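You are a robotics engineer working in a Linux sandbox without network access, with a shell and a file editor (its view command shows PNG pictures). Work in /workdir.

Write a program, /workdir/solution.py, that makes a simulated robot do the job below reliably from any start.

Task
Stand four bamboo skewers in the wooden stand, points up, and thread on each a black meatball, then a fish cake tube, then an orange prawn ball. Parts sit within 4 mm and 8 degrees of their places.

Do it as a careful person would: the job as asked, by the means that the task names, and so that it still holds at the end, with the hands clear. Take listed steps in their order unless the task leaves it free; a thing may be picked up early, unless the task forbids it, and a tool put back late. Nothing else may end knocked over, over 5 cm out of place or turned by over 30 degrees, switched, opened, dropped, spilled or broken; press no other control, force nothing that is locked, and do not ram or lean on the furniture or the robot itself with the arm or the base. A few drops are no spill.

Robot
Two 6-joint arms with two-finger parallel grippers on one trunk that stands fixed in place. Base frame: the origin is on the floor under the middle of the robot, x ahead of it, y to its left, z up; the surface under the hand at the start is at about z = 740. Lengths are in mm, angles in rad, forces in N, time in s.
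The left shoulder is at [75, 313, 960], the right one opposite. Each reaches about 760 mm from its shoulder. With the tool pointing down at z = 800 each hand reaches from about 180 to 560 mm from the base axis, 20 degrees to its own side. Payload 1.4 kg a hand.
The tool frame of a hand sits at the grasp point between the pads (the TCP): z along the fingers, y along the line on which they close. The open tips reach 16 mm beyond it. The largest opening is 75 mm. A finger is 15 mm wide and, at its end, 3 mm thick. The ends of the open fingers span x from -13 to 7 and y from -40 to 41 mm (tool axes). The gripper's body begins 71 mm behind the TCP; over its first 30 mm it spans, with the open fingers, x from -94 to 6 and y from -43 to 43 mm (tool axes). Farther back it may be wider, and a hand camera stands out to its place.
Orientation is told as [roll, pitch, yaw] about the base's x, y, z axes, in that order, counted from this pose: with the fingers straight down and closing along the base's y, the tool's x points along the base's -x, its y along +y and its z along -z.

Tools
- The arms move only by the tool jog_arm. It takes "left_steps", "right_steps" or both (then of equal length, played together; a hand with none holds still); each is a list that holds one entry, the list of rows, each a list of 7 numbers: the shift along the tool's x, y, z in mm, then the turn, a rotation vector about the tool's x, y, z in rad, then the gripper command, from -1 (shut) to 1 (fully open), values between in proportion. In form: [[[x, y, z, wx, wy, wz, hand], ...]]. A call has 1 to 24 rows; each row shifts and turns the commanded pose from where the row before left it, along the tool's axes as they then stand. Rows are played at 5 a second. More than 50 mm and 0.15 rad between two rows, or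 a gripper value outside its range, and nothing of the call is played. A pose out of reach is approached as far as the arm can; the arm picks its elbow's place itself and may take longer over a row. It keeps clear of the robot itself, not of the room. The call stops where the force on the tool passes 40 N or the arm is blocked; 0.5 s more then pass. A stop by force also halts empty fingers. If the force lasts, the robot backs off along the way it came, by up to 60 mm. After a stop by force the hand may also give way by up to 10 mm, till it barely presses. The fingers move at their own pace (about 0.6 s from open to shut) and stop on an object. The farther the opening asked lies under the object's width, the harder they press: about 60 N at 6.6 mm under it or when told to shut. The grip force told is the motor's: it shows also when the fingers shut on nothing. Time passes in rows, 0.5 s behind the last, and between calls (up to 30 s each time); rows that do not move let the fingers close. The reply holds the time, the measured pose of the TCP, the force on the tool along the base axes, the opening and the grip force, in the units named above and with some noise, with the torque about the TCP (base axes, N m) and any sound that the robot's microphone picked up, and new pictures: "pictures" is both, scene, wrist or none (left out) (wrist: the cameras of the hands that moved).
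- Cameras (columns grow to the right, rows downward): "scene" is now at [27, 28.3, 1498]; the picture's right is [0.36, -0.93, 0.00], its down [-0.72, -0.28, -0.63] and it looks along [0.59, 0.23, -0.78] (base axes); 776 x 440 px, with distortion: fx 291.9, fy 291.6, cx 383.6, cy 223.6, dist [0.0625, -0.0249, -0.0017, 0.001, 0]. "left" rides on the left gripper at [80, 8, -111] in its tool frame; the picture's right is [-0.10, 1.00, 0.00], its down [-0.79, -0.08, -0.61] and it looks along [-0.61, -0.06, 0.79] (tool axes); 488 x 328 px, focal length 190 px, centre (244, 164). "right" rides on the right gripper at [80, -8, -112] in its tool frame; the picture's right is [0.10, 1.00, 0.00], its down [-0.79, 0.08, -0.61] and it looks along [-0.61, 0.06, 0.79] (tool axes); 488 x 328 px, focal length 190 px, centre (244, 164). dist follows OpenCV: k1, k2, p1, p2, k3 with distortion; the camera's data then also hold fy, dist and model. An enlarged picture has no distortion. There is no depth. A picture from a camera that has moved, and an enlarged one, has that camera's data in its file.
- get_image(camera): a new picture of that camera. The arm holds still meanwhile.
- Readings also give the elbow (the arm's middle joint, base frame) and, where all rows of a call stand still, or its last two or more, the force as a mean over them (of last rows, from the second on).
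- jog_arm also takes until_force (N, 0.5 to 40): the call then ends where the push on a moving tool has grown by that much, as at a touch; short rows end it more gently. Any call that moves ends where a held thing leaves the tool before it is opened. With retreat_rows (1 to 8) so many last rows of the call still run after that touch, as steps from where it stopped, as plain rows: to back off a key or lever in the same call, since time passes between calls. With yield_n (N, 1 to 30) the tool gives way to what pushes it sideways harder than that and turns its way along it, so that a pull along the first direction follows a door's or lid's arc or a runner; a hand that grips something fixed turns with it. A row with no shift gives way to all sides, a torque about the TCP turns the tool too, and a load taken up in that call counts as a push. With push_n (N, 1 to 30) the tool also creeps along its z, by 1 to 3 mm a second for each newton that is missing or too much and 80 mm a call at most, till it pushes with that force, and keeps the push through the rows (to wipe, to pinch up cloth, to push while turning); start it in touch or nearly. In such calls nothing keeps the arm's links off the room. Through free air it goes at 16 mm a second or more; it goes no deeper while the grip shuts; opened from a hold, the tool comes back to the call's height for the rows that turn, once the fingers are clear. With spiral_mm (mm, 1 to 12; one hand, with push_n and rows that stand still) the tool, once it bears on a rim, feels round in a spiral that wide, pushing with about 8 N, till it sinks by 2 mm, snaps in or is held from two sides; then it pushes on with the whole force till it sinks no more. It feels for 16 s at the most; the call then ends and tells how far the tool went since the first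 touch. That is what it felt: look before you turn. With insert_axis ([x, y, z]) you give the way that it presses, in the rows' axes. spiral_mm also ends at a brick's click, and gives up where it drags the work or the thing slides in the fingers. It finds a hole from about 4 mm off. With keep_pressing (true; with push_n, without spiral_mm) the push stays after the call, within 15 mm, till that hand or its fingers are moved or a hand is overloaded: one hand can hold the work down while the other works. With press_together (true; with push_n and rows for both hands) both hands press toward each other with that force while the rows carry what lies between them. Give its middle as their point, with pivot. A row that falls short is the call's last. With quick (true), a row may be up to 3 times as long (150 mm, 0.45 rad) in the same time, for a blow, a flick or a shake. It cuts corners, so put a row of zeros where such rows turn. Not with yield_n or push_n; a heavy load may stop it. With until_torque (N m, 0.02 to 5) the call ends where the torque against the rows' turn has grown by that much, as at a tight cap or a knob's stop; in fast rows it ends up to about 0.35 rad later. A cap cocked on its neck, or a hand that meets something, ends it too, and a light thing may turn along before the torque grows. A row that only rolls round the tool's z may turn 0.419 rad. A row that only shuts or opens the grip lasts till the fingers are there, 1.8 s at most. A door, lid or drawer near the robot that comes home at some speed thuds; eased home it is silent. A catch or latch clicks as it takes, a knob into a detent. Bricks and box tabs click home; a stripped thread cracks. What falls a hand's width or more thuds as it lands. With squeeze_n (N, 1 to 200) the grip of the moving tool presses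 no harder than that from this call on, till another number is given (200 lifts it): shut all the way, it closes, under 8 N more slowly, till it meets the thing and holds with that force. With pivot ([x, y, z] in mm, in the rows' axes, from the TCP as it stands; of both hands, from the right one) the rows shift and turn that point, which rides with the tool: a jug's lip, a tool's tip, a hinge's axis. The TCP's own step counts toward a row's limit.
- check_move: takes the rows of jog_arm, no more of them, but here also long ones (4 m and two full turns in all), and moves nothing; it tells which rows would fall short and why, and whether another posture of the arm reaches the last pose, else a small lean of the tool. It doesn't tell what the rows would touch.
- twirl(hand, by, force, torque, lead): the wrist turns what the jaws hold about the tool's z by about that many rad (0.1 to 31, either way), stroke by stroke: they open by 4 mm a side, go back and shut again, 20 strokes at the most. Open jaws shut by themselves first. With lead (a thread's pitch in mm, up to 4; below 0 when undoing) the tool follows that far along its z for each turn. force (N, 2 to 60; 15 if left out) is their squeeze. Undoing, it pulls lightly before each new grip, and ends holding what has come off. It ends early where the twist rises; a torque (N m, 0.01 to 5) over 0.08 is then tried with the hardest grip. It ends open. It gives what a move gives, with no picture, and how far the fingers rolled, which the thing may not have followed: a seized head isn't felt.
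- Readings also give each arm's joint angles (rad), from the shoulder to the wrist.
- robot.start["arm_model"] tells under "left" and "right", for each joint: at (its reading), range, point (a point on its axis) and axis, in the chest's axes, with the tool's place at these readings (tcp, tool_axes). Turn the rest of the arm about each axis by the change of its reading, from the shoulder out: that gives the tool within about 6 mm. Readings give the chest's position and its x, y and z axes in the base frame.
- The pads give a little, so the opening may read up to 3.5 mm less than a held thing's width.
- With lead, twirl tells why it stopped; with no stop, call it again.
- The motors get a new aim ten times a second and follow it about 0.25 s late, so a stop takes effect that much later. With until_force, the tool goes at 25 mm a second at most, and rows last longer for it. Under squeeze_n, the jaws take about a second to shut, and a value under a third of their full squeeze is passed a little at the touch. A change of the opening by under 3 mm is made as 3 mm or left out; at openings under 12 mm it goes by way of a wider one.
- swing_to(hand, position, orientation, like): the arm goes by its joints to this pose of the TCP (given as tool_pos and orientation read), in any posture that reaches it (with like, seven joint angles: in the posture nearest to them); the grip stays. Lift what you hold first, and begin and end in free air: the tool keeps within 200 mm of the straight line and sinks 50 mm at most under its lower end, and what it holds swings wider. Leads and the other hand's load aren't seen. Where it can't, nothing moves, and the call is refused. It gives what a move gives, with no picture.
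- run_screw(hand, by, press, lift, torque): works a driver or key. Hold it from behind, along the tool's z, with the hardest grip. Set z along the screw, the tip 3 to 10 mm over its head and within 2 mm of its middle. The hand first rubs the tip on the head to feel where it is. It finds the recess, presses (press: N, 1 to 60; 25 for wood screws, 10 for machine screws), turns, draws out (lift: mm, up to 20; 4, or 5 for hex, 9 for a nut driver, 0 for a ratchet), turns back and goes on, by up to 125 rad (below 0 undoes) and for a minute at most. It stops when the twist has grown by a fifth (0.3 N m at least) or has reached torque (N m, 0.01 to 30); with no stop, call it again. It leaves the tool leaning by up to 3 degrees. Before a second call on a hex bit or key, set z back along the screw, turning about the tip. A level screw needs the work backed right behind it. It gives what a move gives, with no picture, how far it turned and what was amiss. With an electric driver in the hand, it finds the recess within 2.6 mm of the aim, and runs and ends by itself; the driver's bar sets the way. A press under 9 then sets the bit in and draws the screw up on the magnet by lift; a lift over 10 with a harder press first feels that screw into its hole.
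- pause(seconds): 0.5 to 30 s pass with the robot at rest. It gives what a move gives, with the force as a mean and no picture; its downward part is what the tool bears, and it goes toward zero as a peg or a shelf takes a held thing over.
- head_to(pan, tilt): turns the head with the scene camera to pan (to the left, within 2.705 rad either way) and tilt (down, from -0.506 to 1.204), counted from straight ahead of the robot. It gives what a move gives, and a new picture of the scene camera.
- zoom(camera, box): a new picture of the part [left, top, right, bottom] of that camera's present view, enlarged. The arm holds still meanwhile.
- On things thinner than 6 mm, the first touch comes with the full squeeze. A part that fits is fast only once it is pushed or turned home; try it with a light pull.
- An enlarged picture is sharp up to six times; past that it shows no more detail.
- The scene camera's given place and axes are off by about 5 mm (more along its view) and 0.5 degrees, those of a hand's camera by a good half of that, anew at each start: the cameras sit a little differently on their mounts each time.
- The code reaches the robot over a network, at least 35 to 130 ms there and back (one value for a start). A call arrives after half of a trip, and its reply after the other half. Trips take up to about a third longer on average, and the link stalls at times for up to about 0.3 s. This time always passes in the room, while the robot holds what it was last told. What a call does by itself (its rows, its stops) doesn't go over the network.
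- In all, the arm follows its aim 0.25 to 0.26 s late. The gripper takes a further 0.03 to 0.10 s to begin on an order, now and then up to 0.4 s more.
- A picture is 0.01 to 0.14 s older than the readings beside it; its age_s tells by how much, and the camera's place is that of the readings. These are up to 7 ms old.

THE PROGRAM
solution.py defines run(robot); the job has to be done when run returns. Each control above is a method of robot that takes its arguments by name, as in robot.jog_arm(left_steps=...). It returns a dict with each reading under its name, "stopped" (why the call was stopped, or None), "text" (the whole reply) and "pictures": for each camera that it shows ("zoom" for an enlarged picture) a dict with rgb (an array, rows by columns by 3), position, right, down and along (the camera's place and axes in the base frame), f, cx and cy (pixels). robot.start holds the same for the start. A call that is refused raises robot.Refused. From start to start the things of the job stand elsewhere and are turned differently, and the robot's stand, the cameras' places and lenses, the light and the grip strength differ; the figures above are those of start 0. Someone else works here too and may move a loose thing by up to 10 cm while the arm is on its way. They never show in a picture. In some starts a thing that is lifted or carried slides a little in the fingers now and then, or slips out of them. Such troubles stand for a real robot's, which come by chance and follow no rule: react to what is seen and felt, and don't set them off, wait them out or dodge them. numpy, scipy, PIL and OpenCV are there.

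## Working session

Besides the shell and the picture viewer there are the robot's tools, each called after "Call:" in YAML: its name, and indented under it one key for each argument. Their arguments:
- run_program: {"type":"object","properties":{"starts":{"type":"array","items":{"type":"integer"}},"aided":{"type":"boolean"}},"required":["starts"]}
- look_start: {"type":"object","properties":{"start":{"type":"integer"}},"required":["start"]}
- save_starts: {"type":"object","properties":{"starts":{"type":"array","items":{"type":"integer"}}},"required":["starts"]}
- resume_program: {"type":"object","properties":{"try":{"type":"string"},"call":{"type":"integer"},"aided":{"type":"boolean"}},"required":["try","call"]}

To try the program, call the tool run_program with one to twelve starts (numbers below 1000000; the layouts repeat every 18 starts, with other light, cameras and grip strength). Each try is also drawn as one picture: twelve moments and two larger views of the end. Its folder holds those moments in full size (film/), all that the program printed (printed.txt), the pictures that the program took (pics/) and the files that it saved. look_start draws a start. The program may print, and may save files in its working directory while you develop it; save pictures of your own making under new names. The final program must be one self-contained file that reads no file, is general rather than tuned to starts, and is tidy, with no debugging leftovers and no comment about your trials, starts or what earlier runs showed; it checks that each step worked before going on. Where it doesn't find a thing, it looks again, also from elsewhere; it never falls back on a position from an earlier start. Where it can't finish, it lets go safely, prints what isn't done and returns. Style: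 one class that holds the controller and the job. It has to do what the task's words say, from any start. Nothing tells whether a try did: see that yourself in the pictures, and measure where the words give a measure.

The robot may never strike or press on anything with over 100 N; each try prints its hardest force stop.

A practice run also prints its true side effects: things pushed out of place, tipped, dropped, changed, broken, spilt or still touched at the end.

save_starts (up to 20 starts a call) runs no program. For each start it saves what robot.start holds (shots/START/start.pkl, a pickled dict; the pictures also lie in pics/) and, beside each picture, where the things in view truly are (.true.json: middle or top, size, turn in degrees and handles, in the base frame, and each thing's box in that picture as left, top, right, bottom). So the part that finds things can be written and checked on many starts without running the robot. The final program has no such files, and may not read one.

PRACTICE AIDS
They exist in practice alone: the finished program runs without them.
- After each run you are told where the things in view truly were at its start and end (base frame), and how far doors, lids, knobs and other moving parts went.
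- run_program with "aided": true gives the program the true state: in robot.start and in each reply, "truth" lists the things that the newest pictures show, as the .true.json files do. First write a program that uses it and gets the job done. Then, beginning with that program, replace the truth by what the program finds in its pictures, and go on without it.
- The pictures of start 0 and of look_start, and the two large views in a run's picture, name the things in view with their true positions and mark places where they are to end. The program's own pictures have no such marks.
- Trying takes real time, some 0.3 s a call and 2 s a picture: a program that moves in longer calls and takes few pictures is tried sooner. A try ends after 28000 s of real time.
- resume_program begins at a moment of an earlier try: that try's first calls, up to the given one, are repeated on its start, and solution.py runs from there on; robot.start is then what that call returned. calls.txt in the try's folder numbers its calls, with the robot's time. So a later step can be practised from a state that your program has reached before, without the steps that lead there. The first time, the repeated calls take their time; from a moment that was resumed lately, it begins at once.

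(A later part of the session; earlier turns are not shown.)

Call:
run_program:
  starts: [70,71,72,73,74,75]
  aided: true

```text
start 70: the program ran to its end; ended at 899 s after 746 calls; force stops 0; side effects: none; picture: runs/038_start70/film.png
truly, at the start (base frame, mm): bamboo skewer middle [662.0, -220.0, 834.0], turned -90.0 degrees; pierced meatball middle [337.0, 19.0, 753.0], turned -147.0 degrees; fish cake tube middle [555.0, -177.0, 763.0], turned -66.0 degrees; pierced prawn ball middle [440.0, -324.0, 762.0], turned 122.0 degrees; bamboo skewer middle [662.0, -260.0, 834.0], turned -90.0 degrees; pierced meatball middle [341.0, 63.0, 752.0], turned 85.0 degrees; fish cake tube middle [555.0, 297.0, 763.0], turned 42.0 degrees; pierced prawn ball middle [373.0, -233.0, 752.0], turned -170.0 degrees; bamboo skewer middle [662.0, -300.0, 834.0], turned -90.0 degrees; pierced meatball middle [356.0, 141.0, 752.0], turned -178.0 degrees; fish cake tube middle [613.0, -50.0, 763.0], turned -3.0 degrees; pierced prawn ball middle [329.0, -340.0, 753.0], turned 125.0 degrees; bamboo skewer middle [662.0, -340.0, 834.0], turned -90.0 degrees; pierced meatball middle [413.0, 246.0, 762.0], turned 77.0 degrees; fish cake tube middle [695.0, 222.0, 763.0], turned 136.0 degrees; pierced prawn ball middle [343.0, -130.0, 752.0], turned 10.0 degrees
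truly, at the end (base frame, mm): bamboo skewer middle [477.0, -115.0, 836.0], turned -93.0 degrees; pierced meatball middle [477.0, -115.0, 824.0], turned 48.0 degrees; fish cake tube middle [478.0, -15.0, 849.0], turned -114.0 degrees; pierced prawn ball middle [477.0, -65.0, 875.0], turned 150.0 degrees; bamboo skewer middle [477.0, -65.0, 836.0], turned -92.0 degrees; pierced meatball middle [477.0, -64.0, 824.0], turned 133.0 degrees; fish cake tube middle [479.0, 34.0, 849.0], turned 7.0 degrees; pierced prawn ball middle [478.0, -115.0, 875.0], turned -148.0 degrees; bamboo skewer middle [477.0, -15.0, 836.0], turned -92.0 degrees; pierced meatball middle [477.0, -15.0, 824.0], turned -150.0 degrees; fish cake tube middle [476.0, -67.0, 849.0], turned -44.0 degrees; pierced prawn ball middle [478.0, -15.0, 875.0], turned -116.0 degrees; bamboo skewer middle [477.0, 35.0, 836.0], turned -90.0 degrees; pierced meatball middle [477.0, 35.0, 824.0], turned 53.0 degrees; fish cake tube middle [476.0, -114.0, 849.0], turned 135.0 degrees; pierced prawn ball middle [476.0, 35.0, 875.0], turned -6.0 degrees
All four skewers stand in the stand, each with a meatball, a tube and a prawn ball.
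WORST 2.3 mm 3 deg clock 899 calls 745 pics 345 cpu 74

start 71: the program ran to its end; ended at 1328 s after 955 calls; force stops 0; side effects: none; picture: runs/038_start71/film.png
truly, at the start (base frame, mm): bamboo skewer middle [662.0, -120.0, 834.0], turned -90.0 degrees; pierced meatball middle [355.0, 296.0, 752.0], turned 162.0 degrees; fish cake tube middle [641.0, -7.0, 763.0], turned 0.0 degrees; pierced prawn ball middle [366.0, -96.0, 753.0], turned -73.0 degrees; bamboo skewer middle [662.0, -160.0, 834.0], turned -90.0 degrees; pierced meatball middle [350.0, 112.0, 752.0], turned -123.0 degrees; fish cake tube middle [550.0, 286.0, 763.0], turned -4.0 degrees; pierced prawn ball middle [349.0, -225.0, 752.0], turned -97.0 degrees; bamboo skewer middle [662.0, -200.0, 834.0], turned -90.0 degrees; pierced meatball middle [490.0, 334.0, 762.0], turned 104.0 degrees; fish cake tube middle [582.0, 174.0, 763.0], turned -170.0 degrees; pierced prawn ball middle [343.0, -112.0, 752.0], turned 176.0 degrees; bamboo skewer middle [662.0, -240.0, 834.0], turned -90.0 degrees; pierced meatball middle [402.0, 244.0, 762.0], turned -4.0 degrees; fish cake tube middle [689.0, 372.0, 763.0], turned 170.0 degrees; pierced prawn ball middle [328.0, -51.0, 753.0], turned 89.0 degrees
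truly, at the end (base frame, mm): bamboo skewer middle [477.0, -15.0, 836.0], turned -90.0 degrees; pierced meatball middle [476.0, -15.0, 824.0], turned -148.0 degrees; fish cake tube middle [477.0, 35.0, 849.0], turned 41.0 degrees; pierced prawn ball middle [478.0, 84.0, 875.0], turned -72.0 degrees; bamboo skewer middle [477.0, 35.0, 836.0], turned -90.0 degrees; pierced meatball middle [477.0, 36.0, 824.0], turned -86.0 degrees; fish cake tube middle [478.0, 135.0, 849.0], turned -23.0 degrees; pierced prawn ball middle [477.0, -14.0, 875.0], turned -90.0 degrees; bamboo skewer middle [477.0, 85.0, 836.0], turned -90.0 degrees; pierced meatball middle [477.0, 135.0, 824.0], turned 78.0 degrees; fish cake tube middle [478.0, 85.0, 849.0], turned -159.0 degrees; pierced prawn ball middle [477.0, 35.0, 875.0], turned 158.0 degrees; bamboo skewer middle [477.0, 135.0, 836.0], turned -90.0 degrees; pierced meatball middle [478.0, 85.0, 824.0], turned 1.0 degrees; fish cake tube middle [479.0, -15.0, 849.0], turned 180.0 degrees; pierced prawn ball middle [476.0, 135.0, 875.0], turned 64.0 degrees
Looking again, as the left hand didn't come to rest at the fish cake tube.
Looking again, as the fish cake tube is no longer where it was seen.
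All four skewers stand in the stand, each with a meatball, a tube and a prawn ball.
WORST 2.1 mm 1 deg clock 1328 calls 954 pics 480 cpu 262

start 72: the program ran to its end; ended at 867 s after 729 calls; force stops 0; side effects: none; picture: runs/038_start72/film.png
truly, at the start (base frame, mm): bamboo skewer middle [662.0, -70.0, 834.0], turned -90.0 degrees; pierced meatball middle [543.0, 436.0, 762.0], turned -56.0 degrees; fish cake tube middle [655.0, 237.0, 763.0], turned -42.0 degrees; pierced prawn ball middle [369.0, -72.0, 752.0], turned -72.0 degrees; bamboo skewer middle [662.0, -110.0, 834.0], turned -90.0 degrees; pierced meatball middle [445.0, 402.0, 762.0], turned -11.0 degrees; fish cake tube middle [554.0, 374.0, 763.0], turned -69.0 degrees; pierced prawn ball middle [363.0, -125.0, 752.0], turned 166.0 degrees; bamboo skewer middle [662.0, -150.0, 834.0], turned -90.0 degrees; pierced meatball middle [308.0, 303.0, 752.0], turned -160.0 degrees; fish cake tube middle [628.0, 182.0, 763.0], turned 49.0 degrees; pierced prawn ball middle [375.0, 99.0, 752.0], turned -7.0 degrees; bamboo skewer middle [662.0, -190.0, 834.0], turned -90.0 degrees; pierced meatball middle [513.0, 306.0, 762.0], turned -142.0 degrees; fish cake tube middle [612.0, 448.0, 763.0], turned 129.0 degrees; pierced prawn ball middle [379.0, -19.0, 752.0], turned -126.0 degrees
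truly, at the end (base frame, mm): bamboo skewer middle [477.0, 35.0, 836.0], turned -90.0 degrees; pierced meatball middle [478.0, 185.0, 824.0], turned -113.0 degrees; fish cake tube middle [477.0, 34.0, 849.0], turned -21.0 degrees; pierced prawn ball middle [476.0, 85.0, 875.0], turned -66.0 degrees; bamboo skewer middle [477.0, 85.0, 836.0], turned -90.0 degrees; pierced meatball middle [478.0, 135.0, 824.0], turned -24.0 degrees; fish cake tube middle [477.0, 185.0, 849.0], turned -100.0 degrees; pierced prawn ball middle [477.0, 135.0, 875.0], turned 159.0 degrees; bamboo skewer middle [477.0, 135.0, 836.0], turned -90.0 degrees; pierced meatball middle [477.0, 35.0, 824.0], turned 143.0 degrees; fish cake tube middle [477.0, 85.0, 849.0], turned 68.0 degrees; pierced prawn ball middle [477.0, 35.0, 875.0], turned -32.0 degrees; bamboo skewer middle [477.0, 185.0, 836.0], turned -89.0 degrees; pierced meatball middle [478.0, 85.0, 824.0], turned -146.0 degrees; fish cake tube middle [476.0, 135.0, 849.0], turned 112.0 degrees; pierced prawn ball middle [477.0, 185.0, 875.0], turned -144.0 degrees
All four skewers stand in the stand, each with a meatball, a tube and a prawn ball.
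WORST 1.1 mm 2 deg clock 867 calls 728 pics 327 cpu 64

start 73: the program ran to its end; ended at 752 s after 651 calls; force stops 0; side effects: none; picture: runs/038_start73/film.png
truly, at the start (base frame, mm): bamboo skewer middle [662.0, -120.0, 834.0], turned -90.0 degrees; pierced meatball middle [348.0, 182.0, 752.0], turned -48.0 degrees; fish cake tube middle [654.0, 257.0, 763.0], turned -133.0 degrees; pierced prawn ball middle [365.0, 30.0, 752.0], turned 15.0 degrees; bamboo skewer middle [662.0, -160.0, 834.0], turned -90.0 degrees; pierced meatball middle [471.0, 327.0, 762.0], turned -94.0 degrees; fish cake tube middle [550.0, 329.0, 763.0], turned 179.0 degrees; pierced prawn ball middle [460.0, -120.0, 762.0], turned 24.0 degrees; bamboo skewer middle [662.0, -200.0, 834.0], turned -90.0 degrees; pierced meatball middle [426.0, 220.0, 762.0], turned -73.0 degrees; fish cake tube middle [569.0, 2.0, 763.0], turned -171.0 degrees; pierced prawn ball middle [393.0, -113.0, 762.0], turned -76.0 degrees; bamboo skewer middle [662.0, -240.0, 834.0], turned -90.0 degrees; pierced meatball middle [449.0, 400.0, 762.0], turned 172.0 degrees; fish cake tube middle [592.0, 384.0, 763.0], turned -6.0 degrees; pierced prawn ball middle [354.0, -202.0, 752.0], turned 120.0 degrees
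truly, at the end (base frame, mm): bamboo skewer middle [477.0, -15.0, 836.0], turned -89.0 degrees; pierced meatball middle [478.0, -15.0, 824.0], turned -1.0 degrees; fish cake tube middle [478.0, 35.0, 849.0], turned -127.0 degrees; pierced prawn ball middle [477.0, 135.0, 875.0], turned 12.0 degrees; bamboo skewer middle [477.0, 35.0, 836.0], turned -91.0 degrees; pierced meatball middle [476.0, 85.0, 824.0], turned -102.0 degrees; fish cake tube middle [477.0, 134.0, 849.0], turned 158.0 degrees; pierced prawn ball middle [477.0, 85.0, 875.0], turned 18.0 degrees; bamboo skewer middle [477.0, 85.0, 836.0], turned -90.0 degrees; pierced meatball middle [477.0, 135.0, 824.0], turned -83.0 degrees; fish cake tube middle [477.0, -15.0, 849.0], turned -82.0 degrees; pierced prawn ball middle [477.0, 35.0, 875.0], turned -92.0 degrees; bamboo skewer middle [477.0, 135.0, 836.0], turned -88.0 degrees; pierced meatball middle [477.0, 35.0, 824.0], turned 161.0 degrees; fish cake tube middle [477.0, 86.0, 849.0], turned -18.0 degrees; pierced prawn ball middle [477.0, -14.0, 875.0], turned 124.0 degrees
All four skewers stand in the stand, each with a meatball, a tube and a prawn ball.
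WORST 1.1 mm 0 deg clock 752 calls 650 pics 300 cpu 51

start 74: the program ran to its end; ended at 774 s after 642 calls; force stops 0; side effects: none; picture: runs/038_start74/film.png
truly, at the start (base frame, mm): bamboo skewer middle [662.0, -120.0, 834.0], turned -90.0 degrees; pierced meatball middle [445.0, 352.0, 762.0], turned 175.0 degrees; fish cake tube middle [691.0, 28.0, 763.0], turned 139.0 degrees; pierced prawn ball middle [357.0, 30.0, 752.0], turned 140.0 degrees; bamboo skewer middle [662.0, -160.0, 834.0], turned -90.0 degrees; pierced meatball middle [513.0, 363.0, 762.0], turned -65.0 degrees; fish cake tube middle [546.0, 319.0, 763.0], turned -84.0 degrees; pierced prawn ball middle [352.0, -32.0, 752.0], turned 121.0 degrees; bamboo skewer middle [662.0, -200.0, 834.0], turned -90.0 degrees; pierced meatball middle [353.0, 280.0, 752.0], turned -171.0 degrees; fish cake tube middle [688.0, 138.0, 763.0], turned -49.0 degrees; pierced prawn ball middle [472.0, -169.0, 762.0], turned -26.0 degrees; bamboo skewer middle [662.0, -240.0, 834.0], turned -90.0 degrees; pierced meatball middle [373.0, 154.0, 752.0], turned -106.0 degrees; fish cake tube middle [676.0, 314.0, 763.0], turned -105.0 degrees; pierced prawn ball middle [395.0, -219.0, 762.0], turned 7.0 degrees
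truly, at the end (base frame, mm): bamboo skewer middle [477.0, -15.0, 836.0], turned -93.0 degrees; pierced meatball middle [477.0, 85.0, 824.0], turned 164.0 degrees; fish cake tube middle [477.0, -14.0, 849.0], turned 161.0 degrees; pierced prawn ball middle [477.0, 135.0, 875.0], turned 161.0 degrees; bamboo skewer middle [476.0, 35.0, 836.0], turned -91.0 degrees; pierced meatball middle [477.0, 135.0, 824.0], turned -94.0 degrees; fish cake tube middle [477.0, 135.0, 849.0], turned -108.0 degrees; pierced prawn ball middle [477.0, -15.0, 875.0], turned 112.0 degrees; bamboo skewer middle [476.0, 85.0, 836.0], turned -91.0 degrees; pierced meatball middle [476.0, 35.0, 824.0], turned -140.0 degrees; fish cake tube middle [477.0, 36.0, 849.0], turned -33.0 degrees; pierced prawn ball middle [477.0, 85.0, 875.0], turned -24.0 degrees; bamboo skewer middle [477.0, 135.0, 836.0], turned -89.0 degrees; pierced meatball middle [477.0, -14.0, 824.0], turned -94.0 degrees; fish cake tube middle [476.0, 85.0, 849.0], turned -111.0 degrees; pierced prawn ball middle [476.0, 35.0, 875.0], turned 8.0 degrees
All four skewers stand in the stand, each with a meatball, a tube and a prawn ball.
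WORST 1.1 mm 0 deg clock 773 calls 641 pics 294 cpu 53

start 75: the program ran to its end; ended at 784 s after 677 calls; force stops 0; side effects: none; picture: runs/038_start75/film.png
truly, at the start (base frame, mm): bamboo skewer middle [662.0, -120.0, 834.0], turned -90.0 degrees; pierced meatball middle [507.0, 398.0, 762.0], turned 172.0 degrees; fish cake tube middle [609.0, 230.0, 763.0], turned -39.0 degrees; pierced prawn ball middle [344.0, -187.0, 752.0], turned -18.0 degrees; bamboo skewer middle [662.0, -160.0, 834.0], turned -90.0 degrees; pierced meatball middle [395.0, 98.0, 762.0], turned 9.0 degrees; pierced prawn ball middle [400.0, -203.0, 762.0], turned 151.0 degrees; bamboo skewer middle [662.0, -200.0, 834.0], turned -90.0 degrees; pierced meatball middle [397.0, 314.0, 762.0], turned -24.0 degrees; fish cake tube middle [609.0, -71.0, 763.0], turned 74.0 degrees; pierced prawn ball middle [352.0, -80.0, 752.0], turned -17.0 degrees; bamboo skewer middle [662.0, -240.0, 834.0], turned -90.0 degrees; fish cake tube middle [625.0, 361.0, 763.0], turned -114.0 degrees; pierced prawn ball middle [515.0, -122.0, 762.0], turned -36.0 degrees; skewer stand middle [477.0, 60.0, 769.0], turned -90.0 degrees; white work board middle [552.0, 60.0, 763.0], turned -90.0 degrees
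truly, at the end (base frame, mm): bamboo skewer middle [477.0, -15.0, 836.0], turned -92.0 degrees; pierced meatball middle [476.0, 34.0, 824.0], turned 163.0 degrees; fish cake tube middle [476.0, 86.0, 849.0], turned -36.0 degrees; pierced prawn ball middle [477.0, -15.0, 875.0], turned -18.0 degrees; bamboo skewer middle [477.0, 35.0, 836.0], turned -90.0 degrees; pierced meatball middle [477.0, 135.0, 824.0], turned -7.0 degrees; fish cake tube middle [477.0, 135.0, 849.0], turned 129.0 degrees; pierced prawn ball middle [477.0, 35.0, 875.0], turned 150.0 degrees; bamboo skewer middle [477.0, 85.0, 836.0], turned -90.0 degrees; pierced meatball middle [477.0, -15.0, 824.0], turned -16.0 degrees; fish cake tube middle [477.0, -15.0, 849.0], turned 85.0 degrees; pierced prawn ball middle [478.0, 135.0, 875.0], turned 25.0 degrees; bamboo skewer middle [477.0, 134.0, 836.0], turned -89.0 degrees; pierced meatball middle [478.0, 85.0, 824.0], turned 123.0 degrees; fish cake tube middle [476.0, 34.0, 849.0], turned -115.0 degrees; pierced prawn ball middle [478.0, 85.0, 875.0], turned -39.0 degrees
Looking again, as the fish cake tube is no longer where it was seen.
All four skewers stand in the stand, each with a meatball, a tube and a prawn ball.
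WORST 1.5 mm 1 deg clock 784 calls 676 pics 306 cpu 56
```

```bash
cd /workdir/runs/038_start71 && grep -n "STEP\|RAISE\|fetch_food\|set_down\|survey\|TEXT\|fetch_skewer" log.txt | cut -c1-170 | grep -v STEP | head -70
```

```text
2:   0.0 c0    survey
69:  72.7 c58   fetch_food plan(right prawn ball[325.3 -44.8 752.5] 0.26) None
93:  93.6 c72   set_down right
106: 106.2 c78   survey
129: 116.2 c94   fetch_food plan(right prawn ball[363.6 -89.7 752.5] 0.08) None
140: 142.4 c100  fetch_food plan(right prawn ball[363.  -89.8 752.8] 0.22) None
160: 159.9 c111  set_down right
173: 172.3 c117  survey
196: 181.9 c132  fetch_food plan(left prawn ball[349.3  28.6 752.5] 1.60) None
222: 218.5 c148  set_down left
235: 230.3 c154  survey
258: 239.8 c169  fetch_skewer
324: 309.5 c211  fetch_skewer
382: 353.5 c246  fetch_skewer
438: 393.5 c279  fetch_skewer
500: 436.7 c317  fetch_food plan(left meatball[486.4 341.6 762.2] 1.68) skewer[473.5 142.  762. ]
586: 490.0 c360  fetch_food plan(left meatball[398.4 250.9 762.2] 1.64) skewer[473.9  91.9 762. ]
663: 532.0 c395  fetch_food plan(left meatball[347.  118.4 752.5] 1.62) skewer[474.4  42.7 761.8]
748: 576.1 c430  fetch_food plan(left meatball[351.1 302.7 752.5] 1.66) skewer[474.5  -8.  761.6]
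841: 621.9 c465  fetch_food plan(left fish cake tube[546.6 293.7 762.7] 1.71) skewer[473.3 141.9 762.1]
924: 672.2 c506  fetch_food plan(left fish cake tube[579.  181.6 762.7] 1.67) skewer[472.9  91.9 761.9]
1003: 714.6 c542  fetch_food plan(left fish cake tube[685.4 380.6 762.7] 1.47) skewer[473.5  42.1 761.6]
1025: 735.8 c557    RAISE the left hand didn't come to rest at the fish cake tube
1029: 738.1 c558  survey
1070: 852.0 c616  fetch_food plan(left fish cake tube[638.6   0.7 762.7] 1.36) skewer[474.2  42.1 762. ]
1081: 875.6 c623   RAISE the fish cake tube is no longer where it was seen
1085: 877.1 c624  survey
1127: 984.3 c682  fetch_food plan(left fish cake tube[642.9  85.2 762.7] 1.48) skewer[474.2  42.1 762. ]
1210:1054.3 c730  fetch_food plan(left fish cake tube[685.4 380.6 762.7] 1.46) skewer[474.5  -8.3 762. ]
1301:1111.7 c775  fetch_food plan(left prawn ball[293.2  65.6 752.5] 1.71) skewer[473.8 141.8 762. ]
1366:1151.4 c808  fetch_food plan(right prawn ball[326.3 -33.9 752.5] 1.60) skewer[474.1  91.8 762. ]
1439:1199.3 c848  fetch_food plan(right prawn ball[ 340.1 -106.2  752.5] 1.70) skewer[473.6  42.  762.1]
1506:1241.6 c883  fetch_food plan(right prawn ball[ 347.1 -218.7  752.5] 1.71) skewer[474.   -8.2 762. ]
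```

```bash
cd /workdir/runs/038_start75 && grep -n "RAISE" -B14 -A22 log.txt | cut -c1-220 | head -70
```

```text
606- 383.1 c330     opening left 39.0 () -> 38.9 0.1 
607- 383.1 c330    glide left P[471.7 -13.9 919.8] z[ 0.55  0.12 -0.83] 8
608- 385.8 c331     drive left 9 dq [  -1  -20 -223  242   -1   -2] err [ -0.4  13.5 -25.7  12.8  -0.4  -1.2] [ 1.54 -1.11  0.33] F [-5.1, 4.7, -1.1] w 38.9 0.0 
609- 386.6 c332    look#151 left True [0.22 0.37 0.4 ] [-0.04 -0.02  0.05]
610- 386.6 c334    fit#152 skewer share 0.99 moved [-1.07  0.26  0.14] [ 0.28  1.9  -0.15] est-true [-1.6 -0.1  0.1] tilt 1.9/2.0
611- 386.6 c334    fit#153 meatball share 0.69 moved [0.53 0.24 1.15] [0. 0. 0.] est-true [-1.5  0.2  1.3] tilt 1.9/2.0
612- 386.6 c334   = True
613- 386.6 c334  STEP
614- 386.6 c334  fetch_food plan(left fish cake tube[577.8 294.2 762.7] 1.71) skewer[476.4 136.3 762.1]
615- 386.6 c334   watch right
616- 386.6 c334   travel left P[557.7 294.4 814.8] z[ 0.57 -0.01 -0.82]
617- 392.9 c335    drive left 19 dq [-701 -150  751 -829 -456 -820] err [ 0.4  2.3 -1.7 -3.7  4.9  0.9] [ 1.1   0.55 -0.23] F [-2.2, -0.8, 3.0] w 38.9 0.0 
618- 393.7 c336   look#154 left True [-0.08 -0.88  0.4 ] [0.02 0.02 0.05]
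619- 393.7 c337   fit#155 fish cake tube share 0.00 moved [0. 0. 0.] [0. 0. 0.] est-true [ 39.2 -38.6  -0.3] tilt 0.0/0.0
620: 393.7 c337   RAISE the fish cake tube is no longer where it was seen
621- 393.7 c337  recover
622- 393.7 c337   glide left P[557.7 294.4 814.8] z[ 0.57 -0.01 -0.82] 8
623- 395.0 c338    drive left 1 dq [-3 -1  2  2 -7 -4] err [-0.3  0.3 -0.8  4.5  0.5  2.6] [-0.77  0.12 -0.26] F [0.8, -0.9, -2.4] w 38.9 0.0 
624- 395.0 c338  survey
625- 395.0 c338   travel left P[ 250.  470. 1000.] z[ 0.  0. -1.]
626- 399.0 c339    drive left 15 dq [-667 -576    1 1188    2 -170] err [ -2.7 -11.4   2.1  -6.2  -0.4   1. ] [0.06 0.76 1.86] F [0.3, 0.0, -2.8] w 38.9 0.0 
627- 399.0 c339   travel right P[ 250. -470. 1000.] z[ 0.  0. -1.]
628- 403.4 c340    drive right 17 dq [-972  456 -593  817  464  317] err [ 2.1  0.7  6.6 -0.3 -0.2 -5.8] [-0.81  1.07 -1.47] F [-2.3, 3.5, -2.0] w 75.0 0.0 
629- 403.4 c340   find_fixtures
630- 403.4 c345   fit#156 meatball share 0.95 moved [ 0.35 -0.28  0.09] [0. 0. 0.] est-true [ 0.4 -0.3  0.1] tilt 0.0/0.0
631- 403.4 c345   fit#157 skewer share 0.99 moved [ 0.14 -0.32 -0.04] [ 0.23 -0.18  0.01] est-true [-0.1  0.4 -0. ] tilt 0.3/0.0
632- 403.4 c345   fit#158 meatball share 0.95 moved [ 0.7  -0.37  0.26] [0. 0. 0.] est-true [-0.3 -0.4  0.3] tilt 0.0/0.0
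633- 403.4 c345   fit#159 skewer share 0.97 moved [ 0.05 -0.11 -0.04] [ 0.27 -0.1  -0.02] est-true [-0.1  0.5 -0. ] tilt 0.3/0.0
634- 403.4 c345   fit#160 meatball share 0.93 moved [ 2.07 -0.76  0.86] [0. 0. 0.] est-true [-0.9  0.2  0.9] tilt 0.0/3.0
635- 403.4 c345   fit#161 skewer share 0.99 moved [-0.29 -0.09  0.07] [ 0.3   1.75 -0.05] est-true [-1.  -0.5  0. ] tilt 1.8/3.0
636- 403.4 c345   fit#162 meatball share 0.91 moved [2.32 0.39 1.  ] [0. 0. 0.] est-true [-0.7  0.4  1. ] tilt 0.0/2.0
637- 403.4 c345   fit#163 skewer share 0.97 moved [-0.23  0.03  0.05] [0.1  1.36 0.05] est-true [-1.5 -0.1  0. ] tilt 1.4/2.0
638- 403.4 c346   found prawn ball[350.3 -78.2 752.5] [0. 0. 1.] est-true [-0.3  0.1  0.5] tilt 0.0/180.0
639- 403.4 c347   found prawn ball[ 513.2 -121.2  762.2] [0. 0. 1.] est-true [-0.1 -0.1  0.2] tilt 0.0/0.0
640- 403.4 c348   found fish cake tube[625.9 362.1 762.7] [0. 0. 1.] est-true [ 0.2  0.8 -0.3] tilt 0.0/0.0
641- 403.4 c348   found fish cake tube[609.3 230.9 762.7] [0. 0. 1.] est-true [ 0.3  0.5 -0.3] tilt 0.0/0.0
642- 403.4 c348   found prawn ball[ 342.  -185.4  752.5] [0. 0. 1.] est-true [-0.  -0.1  0.5] tilt 0.0/0.0
```

```bash
cd /workdir/runs/038_start71 && sed -n 1003,1128p log.txt | cut -c1-220
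```

```text
 714.6 c542  fetch_food plan(left fish cake tube[685.4 380.6 762.7] 1.47) skewer[473.5  42.1 761.6]
 714.6 c542   watch right
 714.6 c542   travel left P[665.5 378.1 814.8] z[ 0.57  0.07 -0.82]
 720.5 c543    drive left 20 dq [-659  711 -757  -11 -263 -407] err [ -3.5  -9.2   9.5 -13.4   1.3   2.2] [1.46 2.5  3.62] F [-10.5, -2.0, -0.2] w 38.7 0.1 
 721.4 c544   look#255 left True [ 0.08 -0.24 -0.25] [ 0.04 -0.12  0.01]
 721.4 c545   fit#256 fish cake tube share 0.93 moved [-1.37 -0.3   0.55] [0. 0. 0.] est-true [-0.7  0.6  0.3] tilt 0.0/0.0
 721.4 c545   close_on left fish cake tube[684.1 380.3 763.3] [0.  0.  1.5] array
 721.4 c545    glide left P[679.  379.7 773.3] z[ 0.57  0.07 -0.82]
 723.5 c546     drive left 4 dq [   7  158 -139   -3   -2   -3] err [ -2.2 -18.8  26.  -12.1   0.1   0.9] [-0.99  1.26  3.5 ] F [-5.9, -2.0, 0.8] w 38.7 0.0 
 724.3 c547    look#257 left True [-0.06  0.08 -0.09] [ 0.06  0.03 -0.04]
 724.3 c548    fit#258 fish cake tube share 1.00 moved [ 0.07  0.16 -0.01] [0. 0. 0.] est-true [-0.6  0.8  0.3] tilt 0.0/0.0
 724.3 c548    settle left [-1.   0.   7.5] [684.12 380.5  764.75] [2.00,1.00,2.00]
 725.9 c549     drive left 1 dq [  0  13   0 -15 -10   0] err [  0.4  -2.8 -15.   -3.5   4.3  -0.1] [5.11 1.03 7.6 ] F [-10.5, -1.1, 0.8] w 38.7 0.2 
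 727.1 c550     drive left 1 dq [ 0  8  0 18 -5  0] err [-0.2 -6.7 -0.3 -4.9  3.  -1.5] [2.24 0.98 4.76] F [-6.5, -0.8, 1.0] w 38.7 0.1 
 728.2 c551     drive left 1 dq [0 9 0 0 0 0] err [-1.9 -8.  23.3 -8.  -3.3  0.4] [-3.07  0.28 -2.64] F [-17.9, -2.0, 1.4] w 38.7 0.0 
 729.5 c552     drive left 1 dq [  0   0   0 -12   0   0] err [  1.8  13.5 -38.5  -6.6   0.9  -1. ] [9.13 0.09 6.49] F [-13.4, -1.9, 1.4] w 38.7 0.0 
 730.8 c553     drive left 1 dq [  0 -10  20  29   0   0] err [ -0.2  -4.   17.3 -10.3  -0.8   0.9] [-1.62 -0.26 -2.62] F [10.4, 0.8, -1.4] w 38.7 0.6 
 732.0 c554     drive left 1 dq [  0   0   0 -12   0   0] err [ 0.2 -6.   6.3 -9.8 -0.6 -1.8] [1.51 0.02 2.49] F [16.2, 1.8, -3.0] w 38.7 0.1 
 733.3 c555     drive left 1 dq [ 0  0  0 10  0  0] err [-0.5 -3.5 13.7 -3.2 -0.7 -0.1] [-2.36 -0.06 -2.45] F [6.5, -0.2, -1.5] w 38.7 0.1 
 734.6 c556     drive left 1 dq [  0   0   0 -13   0   0] err [-0.9 -2.6 -6.4 -6.3 -2.  -1.2] [3.44 0.68 4.63] F [1.6, 0.6, -0.3] w 38.7 0.1 
 735.8 c557     drive left 1 dq [ 0  0  0 20  0  0] err [ 1.4  2.1 -8.4  4.   2.6 -0.9] [ 1.03 -0.3   1.28] F [1.2, 1.0, -0.3] w 38.7 0.0 
 735.8 c557     = False
 735.8 c557    RAISE the left hand didn't come to rest at the fish cake tube
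 735.8 c557  recover
 735.8 c557   glide left P[665.5 378.1 814.8] z[ 0.57  0.07 -0.82] 8
 738.1 c558    drive left 6 dq [   2 -131   86   58   14    6] err [-1.6  6.   5.   7.1 -0.5 -3.8] [-3.79  0.65 -6.16] F [8.1, 1.1, -2.3] w 38.7 0.0 
 738.1 c558  survey
 738.1 c558   travel left P[ 250.  470. 1000.] z[ 0.  0. -1.]
 742.6 c559    drive left 17 dq [ -571 -1037   805   833     6  -204] err [  4.3 -11.7  -1.6   3.9  -1.9   1. ] [ 0.14 -1.77  3.25] F [1.1, -0.9, -2.7] w 38.7 0.1 
 742.6 c559   travel right P[ 250. -470. 1000.] z[ 0.  0. -1.]
 747.1 c560    drive right 17 dq [-984  471 -604  844  469  299] err [ 9.5 -7.2 14.7 -2.2  3.6 11.8] [-0.89  3.68 -1.23] F [-2.8, 3.7, -2.2] w 75.0 0.1 
 747.1 c560   find_fixtures
 747.1 c565   fit#259 fish cake tube share 0.93 moved [ 0.65 -0.46  0.52] [0. 0. 0.] est-true [-104.2  -39.9   87. ] tilt 0.0/0.0
 747.1 c565   fit#260 meatball share 0.89 moved [ 0.03 -0.12 -0.03] [0. 0. 0.] est-true [  75.5 -108.8   62. ] tilt 0.0/0.0
 747.1 c565   fit#261 skewer share 0.96 moved [ 0.09 -0.01 -0.05] [ 0.25 -0.38  0.01] est-true [-186.5  253.9    2. ] tilt 0.4/0.0
 747.1 c565   fit#262 fish cake tube share 0.92 moved [0.15 0.11 0.35] [0. 0. 0.] est-true [-104.5  -89.3   86.9] tilt 0.0/0.0
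 747.1 c565   fit#263 meatball share 0.95 moved [ 0.55 -0.09  0.24] [0. 0. 0.] est-true [127.7 -26.6  72.2] tilt 0.0/0.0
 747.1 c565   fit#264 skewer share 1.00 moved [ 0.09 -0.   -0.05] [ 0.31 -0.43  0.02] est-true [-186.3  203.8    1.9] tilt 0.5/0.0
 747.1 c565   fit#265 meatball share 0.95 moved [0.3  0.61 0.17] [0. 0. 0.] est-true [127.6 -75.9  72.2] tilt 0.0/0.0
 747.1 c565   fit#266 skewer share 1.00 moved [ 0.01  0.27 -0.03] [ 0.12 -0.19  0.01] est-true [-185.9  154.3    2. ] tilt 0.2/0.0
 747.1 c565   fit#267 meatball share 0.95 moved [-0.4  -0.48 -0.15] [0. 0. 0.] est-true [ 127.1 -127.    71.8] tilt 0.0/0.0
 747.1 c565   fit#268 skewer share 0.99 moved [ 0.08 -0.11 -0.05] [ 0.1  -0.5   0.07] est-true [-186.   104.     1.9] tilt 0.5/0.0
 747.1 c566   found prawn ball[293.2  65.6 752.5] [0. 0. 1.] est-true [ 0.1 -0.4  0.5] tilt 0.0/180.0
 747.1 c566   found prawn ball[326.4 -33.9 752.5] [0. 0. 1.] est-true [  4.9 -16.1 -47.5] tilt 0.0/173.0
 747.1 c567   found prawn ball[ 340.1 -106.2  752.5] [0. 0. 1.] est-true [ 0.3 -0.5  0.5] tilt 0.0/0.0
 747.1 c567   found prawn ball[ 347.1 -218.7  752.5] [0. 0. 1.] est-true [-0.1 -0.   0.5] tilt 0.0/0.0
 747.1 c568   found fish cake tube[638.6   0.7 762.7] [0. 0. 1.] est-true [ 0.3  0.2 -0.3] tilt 0.0/0.0
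 747.1 c569   found DOUBT fish cake tube[685.4 380.6 762.7] [0. 0. 1.] est-true [ 0.6  0.9 -0.3] tilt 0.0/0.0
 747.1 c575   watch left
 747.1 c575    travel left P[322.1 283.9 985. ] z[ 0.41 -0.58 -0.71]
 783.4 c576     drive left 17 dq [ 478 -380  488 -461 -720 -844] err [ 1.6 10.8  6.2 -3.9  4.8 14.7] [-0.84 -0.12 -4.63] F [-0.3, 1.7, 3.4] w 38.7 0.0 
 784.4 c577    opening left 75.0 () -> 74.7 0.0 
 785.3 c578    look#269 left True [-0.38 -0.09 -0.24] [-0.07 -0.06 -0.01]
 785.3 c584   watch right
 785.3 c584    travel right P[ 322.1 -150.3  985. ] z[ 0.41  0.58 -0.71]
 808.3 c585     drive right 17 dq [ 982 -448  597 -837 -469 -315] err [ 11.7   3.3  18.3 -21.1   8.9  10.3] [-1.14  2.21 -5.57] F [0.3, -0.9, 2.3] w 75.0 0.0 
 809.2 c586    opening right 75.0 () -> 75.0 0.1 
 810.0 c587    look#270 right True [ 0.15 -0.25  0.01] [0.06 0.03 0.08]
 810.0 c600   overlook left
 810.0 c600    travel left P[287.5 273.9 969.3] z[ 0.  0. -1.]
 837.6 c601     drive left 13 dq [ 323  299 -286  334  706 1146] err [-0.3 10.9 -5.3  2.5 -4.5  3.8] [ 0.75 -0.94 -1.13] F [-2.5, 2.3, -2.0] w 74.7 0.0 
 838.5 c602    look#271 left True [-0.1   0.21 -0.26] [ 0.07 -0.07 -0.1 ]
 838.5 c607   overlook right
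 838.5 c607    travel right P[ 295.7 -135.4  978.9] z[ 0.  0. -1.]
 851.1 c608     drive right 13 dq [ 160  535 -656  799  425  962] err [ 1.4 -2.5  2.1  0.5  4.   0.5] [-0.5  -0.53  0.19] F [-4.5, -1.7, -2.4] w 75.0 0.0 
 852.0 c609    look#272 right True [-0.74  0.84 -0.21] [0.11 0.02 0.18]
 852.0 c616  STEP
 852.0 c616  fetch_food plan(left fish cake tube[638.6   0.7 762.7] 1.36) skewer[474.2  42.1 762. ]
 852.0 c616   watch right
 852.0 c616    travel right P[ 322.1 -150.3  985. ] z[ 0.41  0.58 -0.71]
 866.3 c617     drive right 13 dq [-184 -536  629 -775 -436 -973] err [  0.4 -12.9   6.5  -6.8   6.3   2.4] [ 0.03 -0.83  1.79] F [2.0, 0.9, 2.6] w 75.0 0.0 
 867.1 c618    opening right 75.0 () -> 75.0 0.1 
 868.0 c619    look#273 right True [ 0.24 -0.23 -0.  ] [ 0.06  0.03 -0.02]
 869.2 c620   opening left 39.0 () -> 38.7 0.1 
 869.2 c620   travel left P[625.5  17.1 813.8] z[ 0.44 -0.55 -0.71]
 874.8 c621    drive left 22 dq [  299  1130 -1006  -870  -337  -467] err [-5.6  0.6 -2.1  1.8  2.8 -1.8] [2.08 3.62 0.12] F [-9.8, 5.1, 0.2] w 38.7 0.1 
 875.6 c622   look#274 left True [ 0.53 -0.51  0.45] [-0.03 -0.06 -0.09]
 875.6 c623   fit#275 fish cake tube share 0.05 moved [ 0.05 -0.2   0.3 ] [0. 0. 0.] est-true [ 0.3 -0.   0. ] tilt 0.0/0.0
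 875.6 c623   RAISE the fish cake tube is no longer where it was seen
 875.6 c623  recover
 875.6 c623   glide left P[625.5  17.1 813.8] z[ 0.44 -0.55 -0.71] 8
 877.1 c624    drive left 1 dq [ 5 -6 13 -7 -2  1] err [-2.3  3.4 -9.9  3.7 -2.9 -0.4] [1.57 0.45 1.22] F [6.3, -2.4, -0.9] w 38.7 0.1 
 877.1 c624  survey
 877.1 c624   travel left P[ 250.  470. 1000.] z[ 0.  0. -1.]
 884.3 c626    drive left 27 dq [-1108 -1066   812   992   355   150] err [ 1.2  3.2  1.1  5.5 -2.2 -4.5] [-0.78 -1.26 -0.83] F [-3.4, -3.7, -3.3] w 38.7 0.1 
 884.3 c626   travel right P[ 250. -470. 1000.] z[ 0.  0. -1.]
 888.8 c627    drive right 17 dq [-982  466 -615  846  458  300] err [-5.8 -9.2 11.9 -0.7 -2.7 -2.2] [-2.95  0.93 -0.21] F [-4.2, 3.4, -3.4] w 75.0 0.1 
 888.8 c627   find_fixtures
 888.8 c632   fit#276 fish cake tube share 0.93 moved [ 0.65 -0.45  0.51] [0. 0. 0.] est-true [-104.2  -39.9   87. ] tilt 0.0/0.0
 888.8 c632   fit#277 meatball share 0.87 moved [ 0.03 -0.13 -0.03] [0. 0. 0.] est-true [  75.5 -108.8   62. ] tilt 0.0/0.0
 888.8 c632   fit#278 skewer share 0.94 moved [ 0.09 -0.03 -0.05] [ 0.24 -0.39  0.01] est-true [-186.5  253.9    2. ] tilt 0.5/0.0
 888.8 c632   fit#279 fish cake tube share 0.91 moved [0.16 0.14 0.36] [0. 0. 0.] est-true [-104.5  -89.3   86.9] tilt 0.0/0.0
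 888.8 c632   fit#280 meatball share 0.95 moved [ 0.54 -0.08  0.23] [0. 0. 0.] est-true [127.6 -26.6  72.2] tilt 0.0/0.0
 888.8 c632   fit#281 skewer share 1.00 moved [ 0.09 -0.04 -0.05] [ 0.29 -0.44  0.  ] est-true [-186.3  203.8    1.9] tilt 0.5/0.0
 888.8 c632   fit#282 meatball share 0.95 moved [0.29 0.6  0.16] [0. 0. 0.] est-true [127.6 -75.9  72.2] tilt 0.0/0.0
 888.8 c632   fit#283 skewer share 0.97 moved [ 0.01  0.25 -0.03] [ 0.11 -0.2   0.01] est-true [-185.9  154.3    2. ] tilt 0.2/0.0
 888.8 c632   fit#284 meatball share 0.95 moved [-0.39 -0.46 -0.15] [0. 0. 0.] est-true [ 127.1 -126.9   71.8] tilt 0.0/0.0
 888.8 c632   fit#285 skewer share 0.99 moved [ 0.08 -0.13 -0.05] [ 0.08 -0.5   0.06] est-true [-186.   104.     1.9] tilt 0.5/0.0
 888.8 c633   found prawn ball[293.2  65.6 752.5] [0. 0. 1.] est-true [ 0.1 -0.4  0.5] tilt 0.0/180.0
 888.8 c633   found prawn ball[326.3 -33.9 752.5] [0. 0. 1.] est-true [  4.9 -16.1 -47.5] tilt 0.0/173.0
 888.8 c634   found prawn ball[ 340.1 -106.2  752.5] [0. 0. 1.] est-true [ 0.3 -0.5  0.5] tilt 0.0/0.0
 888.8 c635   found fish cake tube[642.9  85.2 762.7] [0. 0. 1.] est-true [ 4.6 84.6 -0.3] tilt 0.0/0.0
 888.8 c635   found prawn ball[ 347.1 -218.7  752.5] [0. 0. 1.] est-true [-0.1 -0.   0.5] tilt 0.0/0.0
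 888.8 c636   found DOUBT fish cake tube[685.4 380.6 762.7] [0. 0. 1.] est-true [ 0.6  0.9 -0.3] tilt 0.0/0.0
 888.8 c640   watch left
 888.8 c640    travel left P[322.1 283.9 985. ] z[ 0.41 -0.58 -0.71]
 922.8 c641     drive left 17 dq [ 482 -395  481 -458 -719 -839] err [ 4.1 -0.8  8.2 -4.5  4.3 14.3] [-1.48 -0.97 -2.44] F [-0.4, 0.8, 2.1] w 38.7 0.0 
 923.9 c642    opening left 75.0 () -> 74.7 0.0 
 924.7 c643    look#286 left True [-0.21  0.02  0.01] [-0.07 -0.03 -0.02]
 924.7 c649   watch right
 924.7 c649    travel right P[ 322.1 -150.3  985. ] z[ 0.41  0.58 -0.71]
 945.5 c650     drive right 17 dq [ 998 -445  601 -841 -465 -302] err [ 3.8  9.1  7.8 -6.2 -1.8 -1.2] [-1.01  1.14 -4.61] F [1.2, -1.5, 1.7] w 75.0 0.2 
 946.4 c651    opening right 75.0 () -> 75.0 0.0 
 947.2 c652    look#287 right True [ 0.13 -0.31 -0.02] [-0.    0.02  0.03]
 947.2 c666   overlook left
 947.2 c666    travel left P[284.9 249.  975.8] z[ 0.  0. -1.]
 971.5 c667     drive left 13 dq [ 414  314 -318  358  705 1240] err [-3.9  6.2 -3.4  2.4 -4.1 -1.5] [ 0.42  0.23 -0.52] F [-3.3, 1.1, -2.4] w 74.7 0.0 
 972.3 c668    look#288 left True [ 0.05  0.01 -0.09] [ 0.01 -0.14 -0.03]
 972.3 c669   fit#289 fish cake tube share 0.33 moved [0.41 0.43 0.03] [0. 0. 0.] est-true [-164.1   41.8   86.5] tilt 0.2/0.0
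 972.3 c673   overlook right
 972.3 c673    travel right P[ 297.2 -207.3  979.5] z[ 0.  0. -1.]
 983.5 c674     drive right 13 dq [ -42  430 -524  763  442  770] err [ 0.5 -6.6  5.6 -2.4  2.4  0. ] [-0.81 -0.52  0.28] F [-4.7, -0.3, -2.9] w 75.0 0.0 
 984.3 c675    look#290 right True [ 0.37 -0.36 -0.13] [-0.02  0.01 -0.09]
 984.3 c682  STEP
 984.3 c682  fetch_food plan(left fish cake tube[642.9  85.2 762.7] 1.48) skewer[474.2  42.1 762. ]
 984.3 c682   watch right
```

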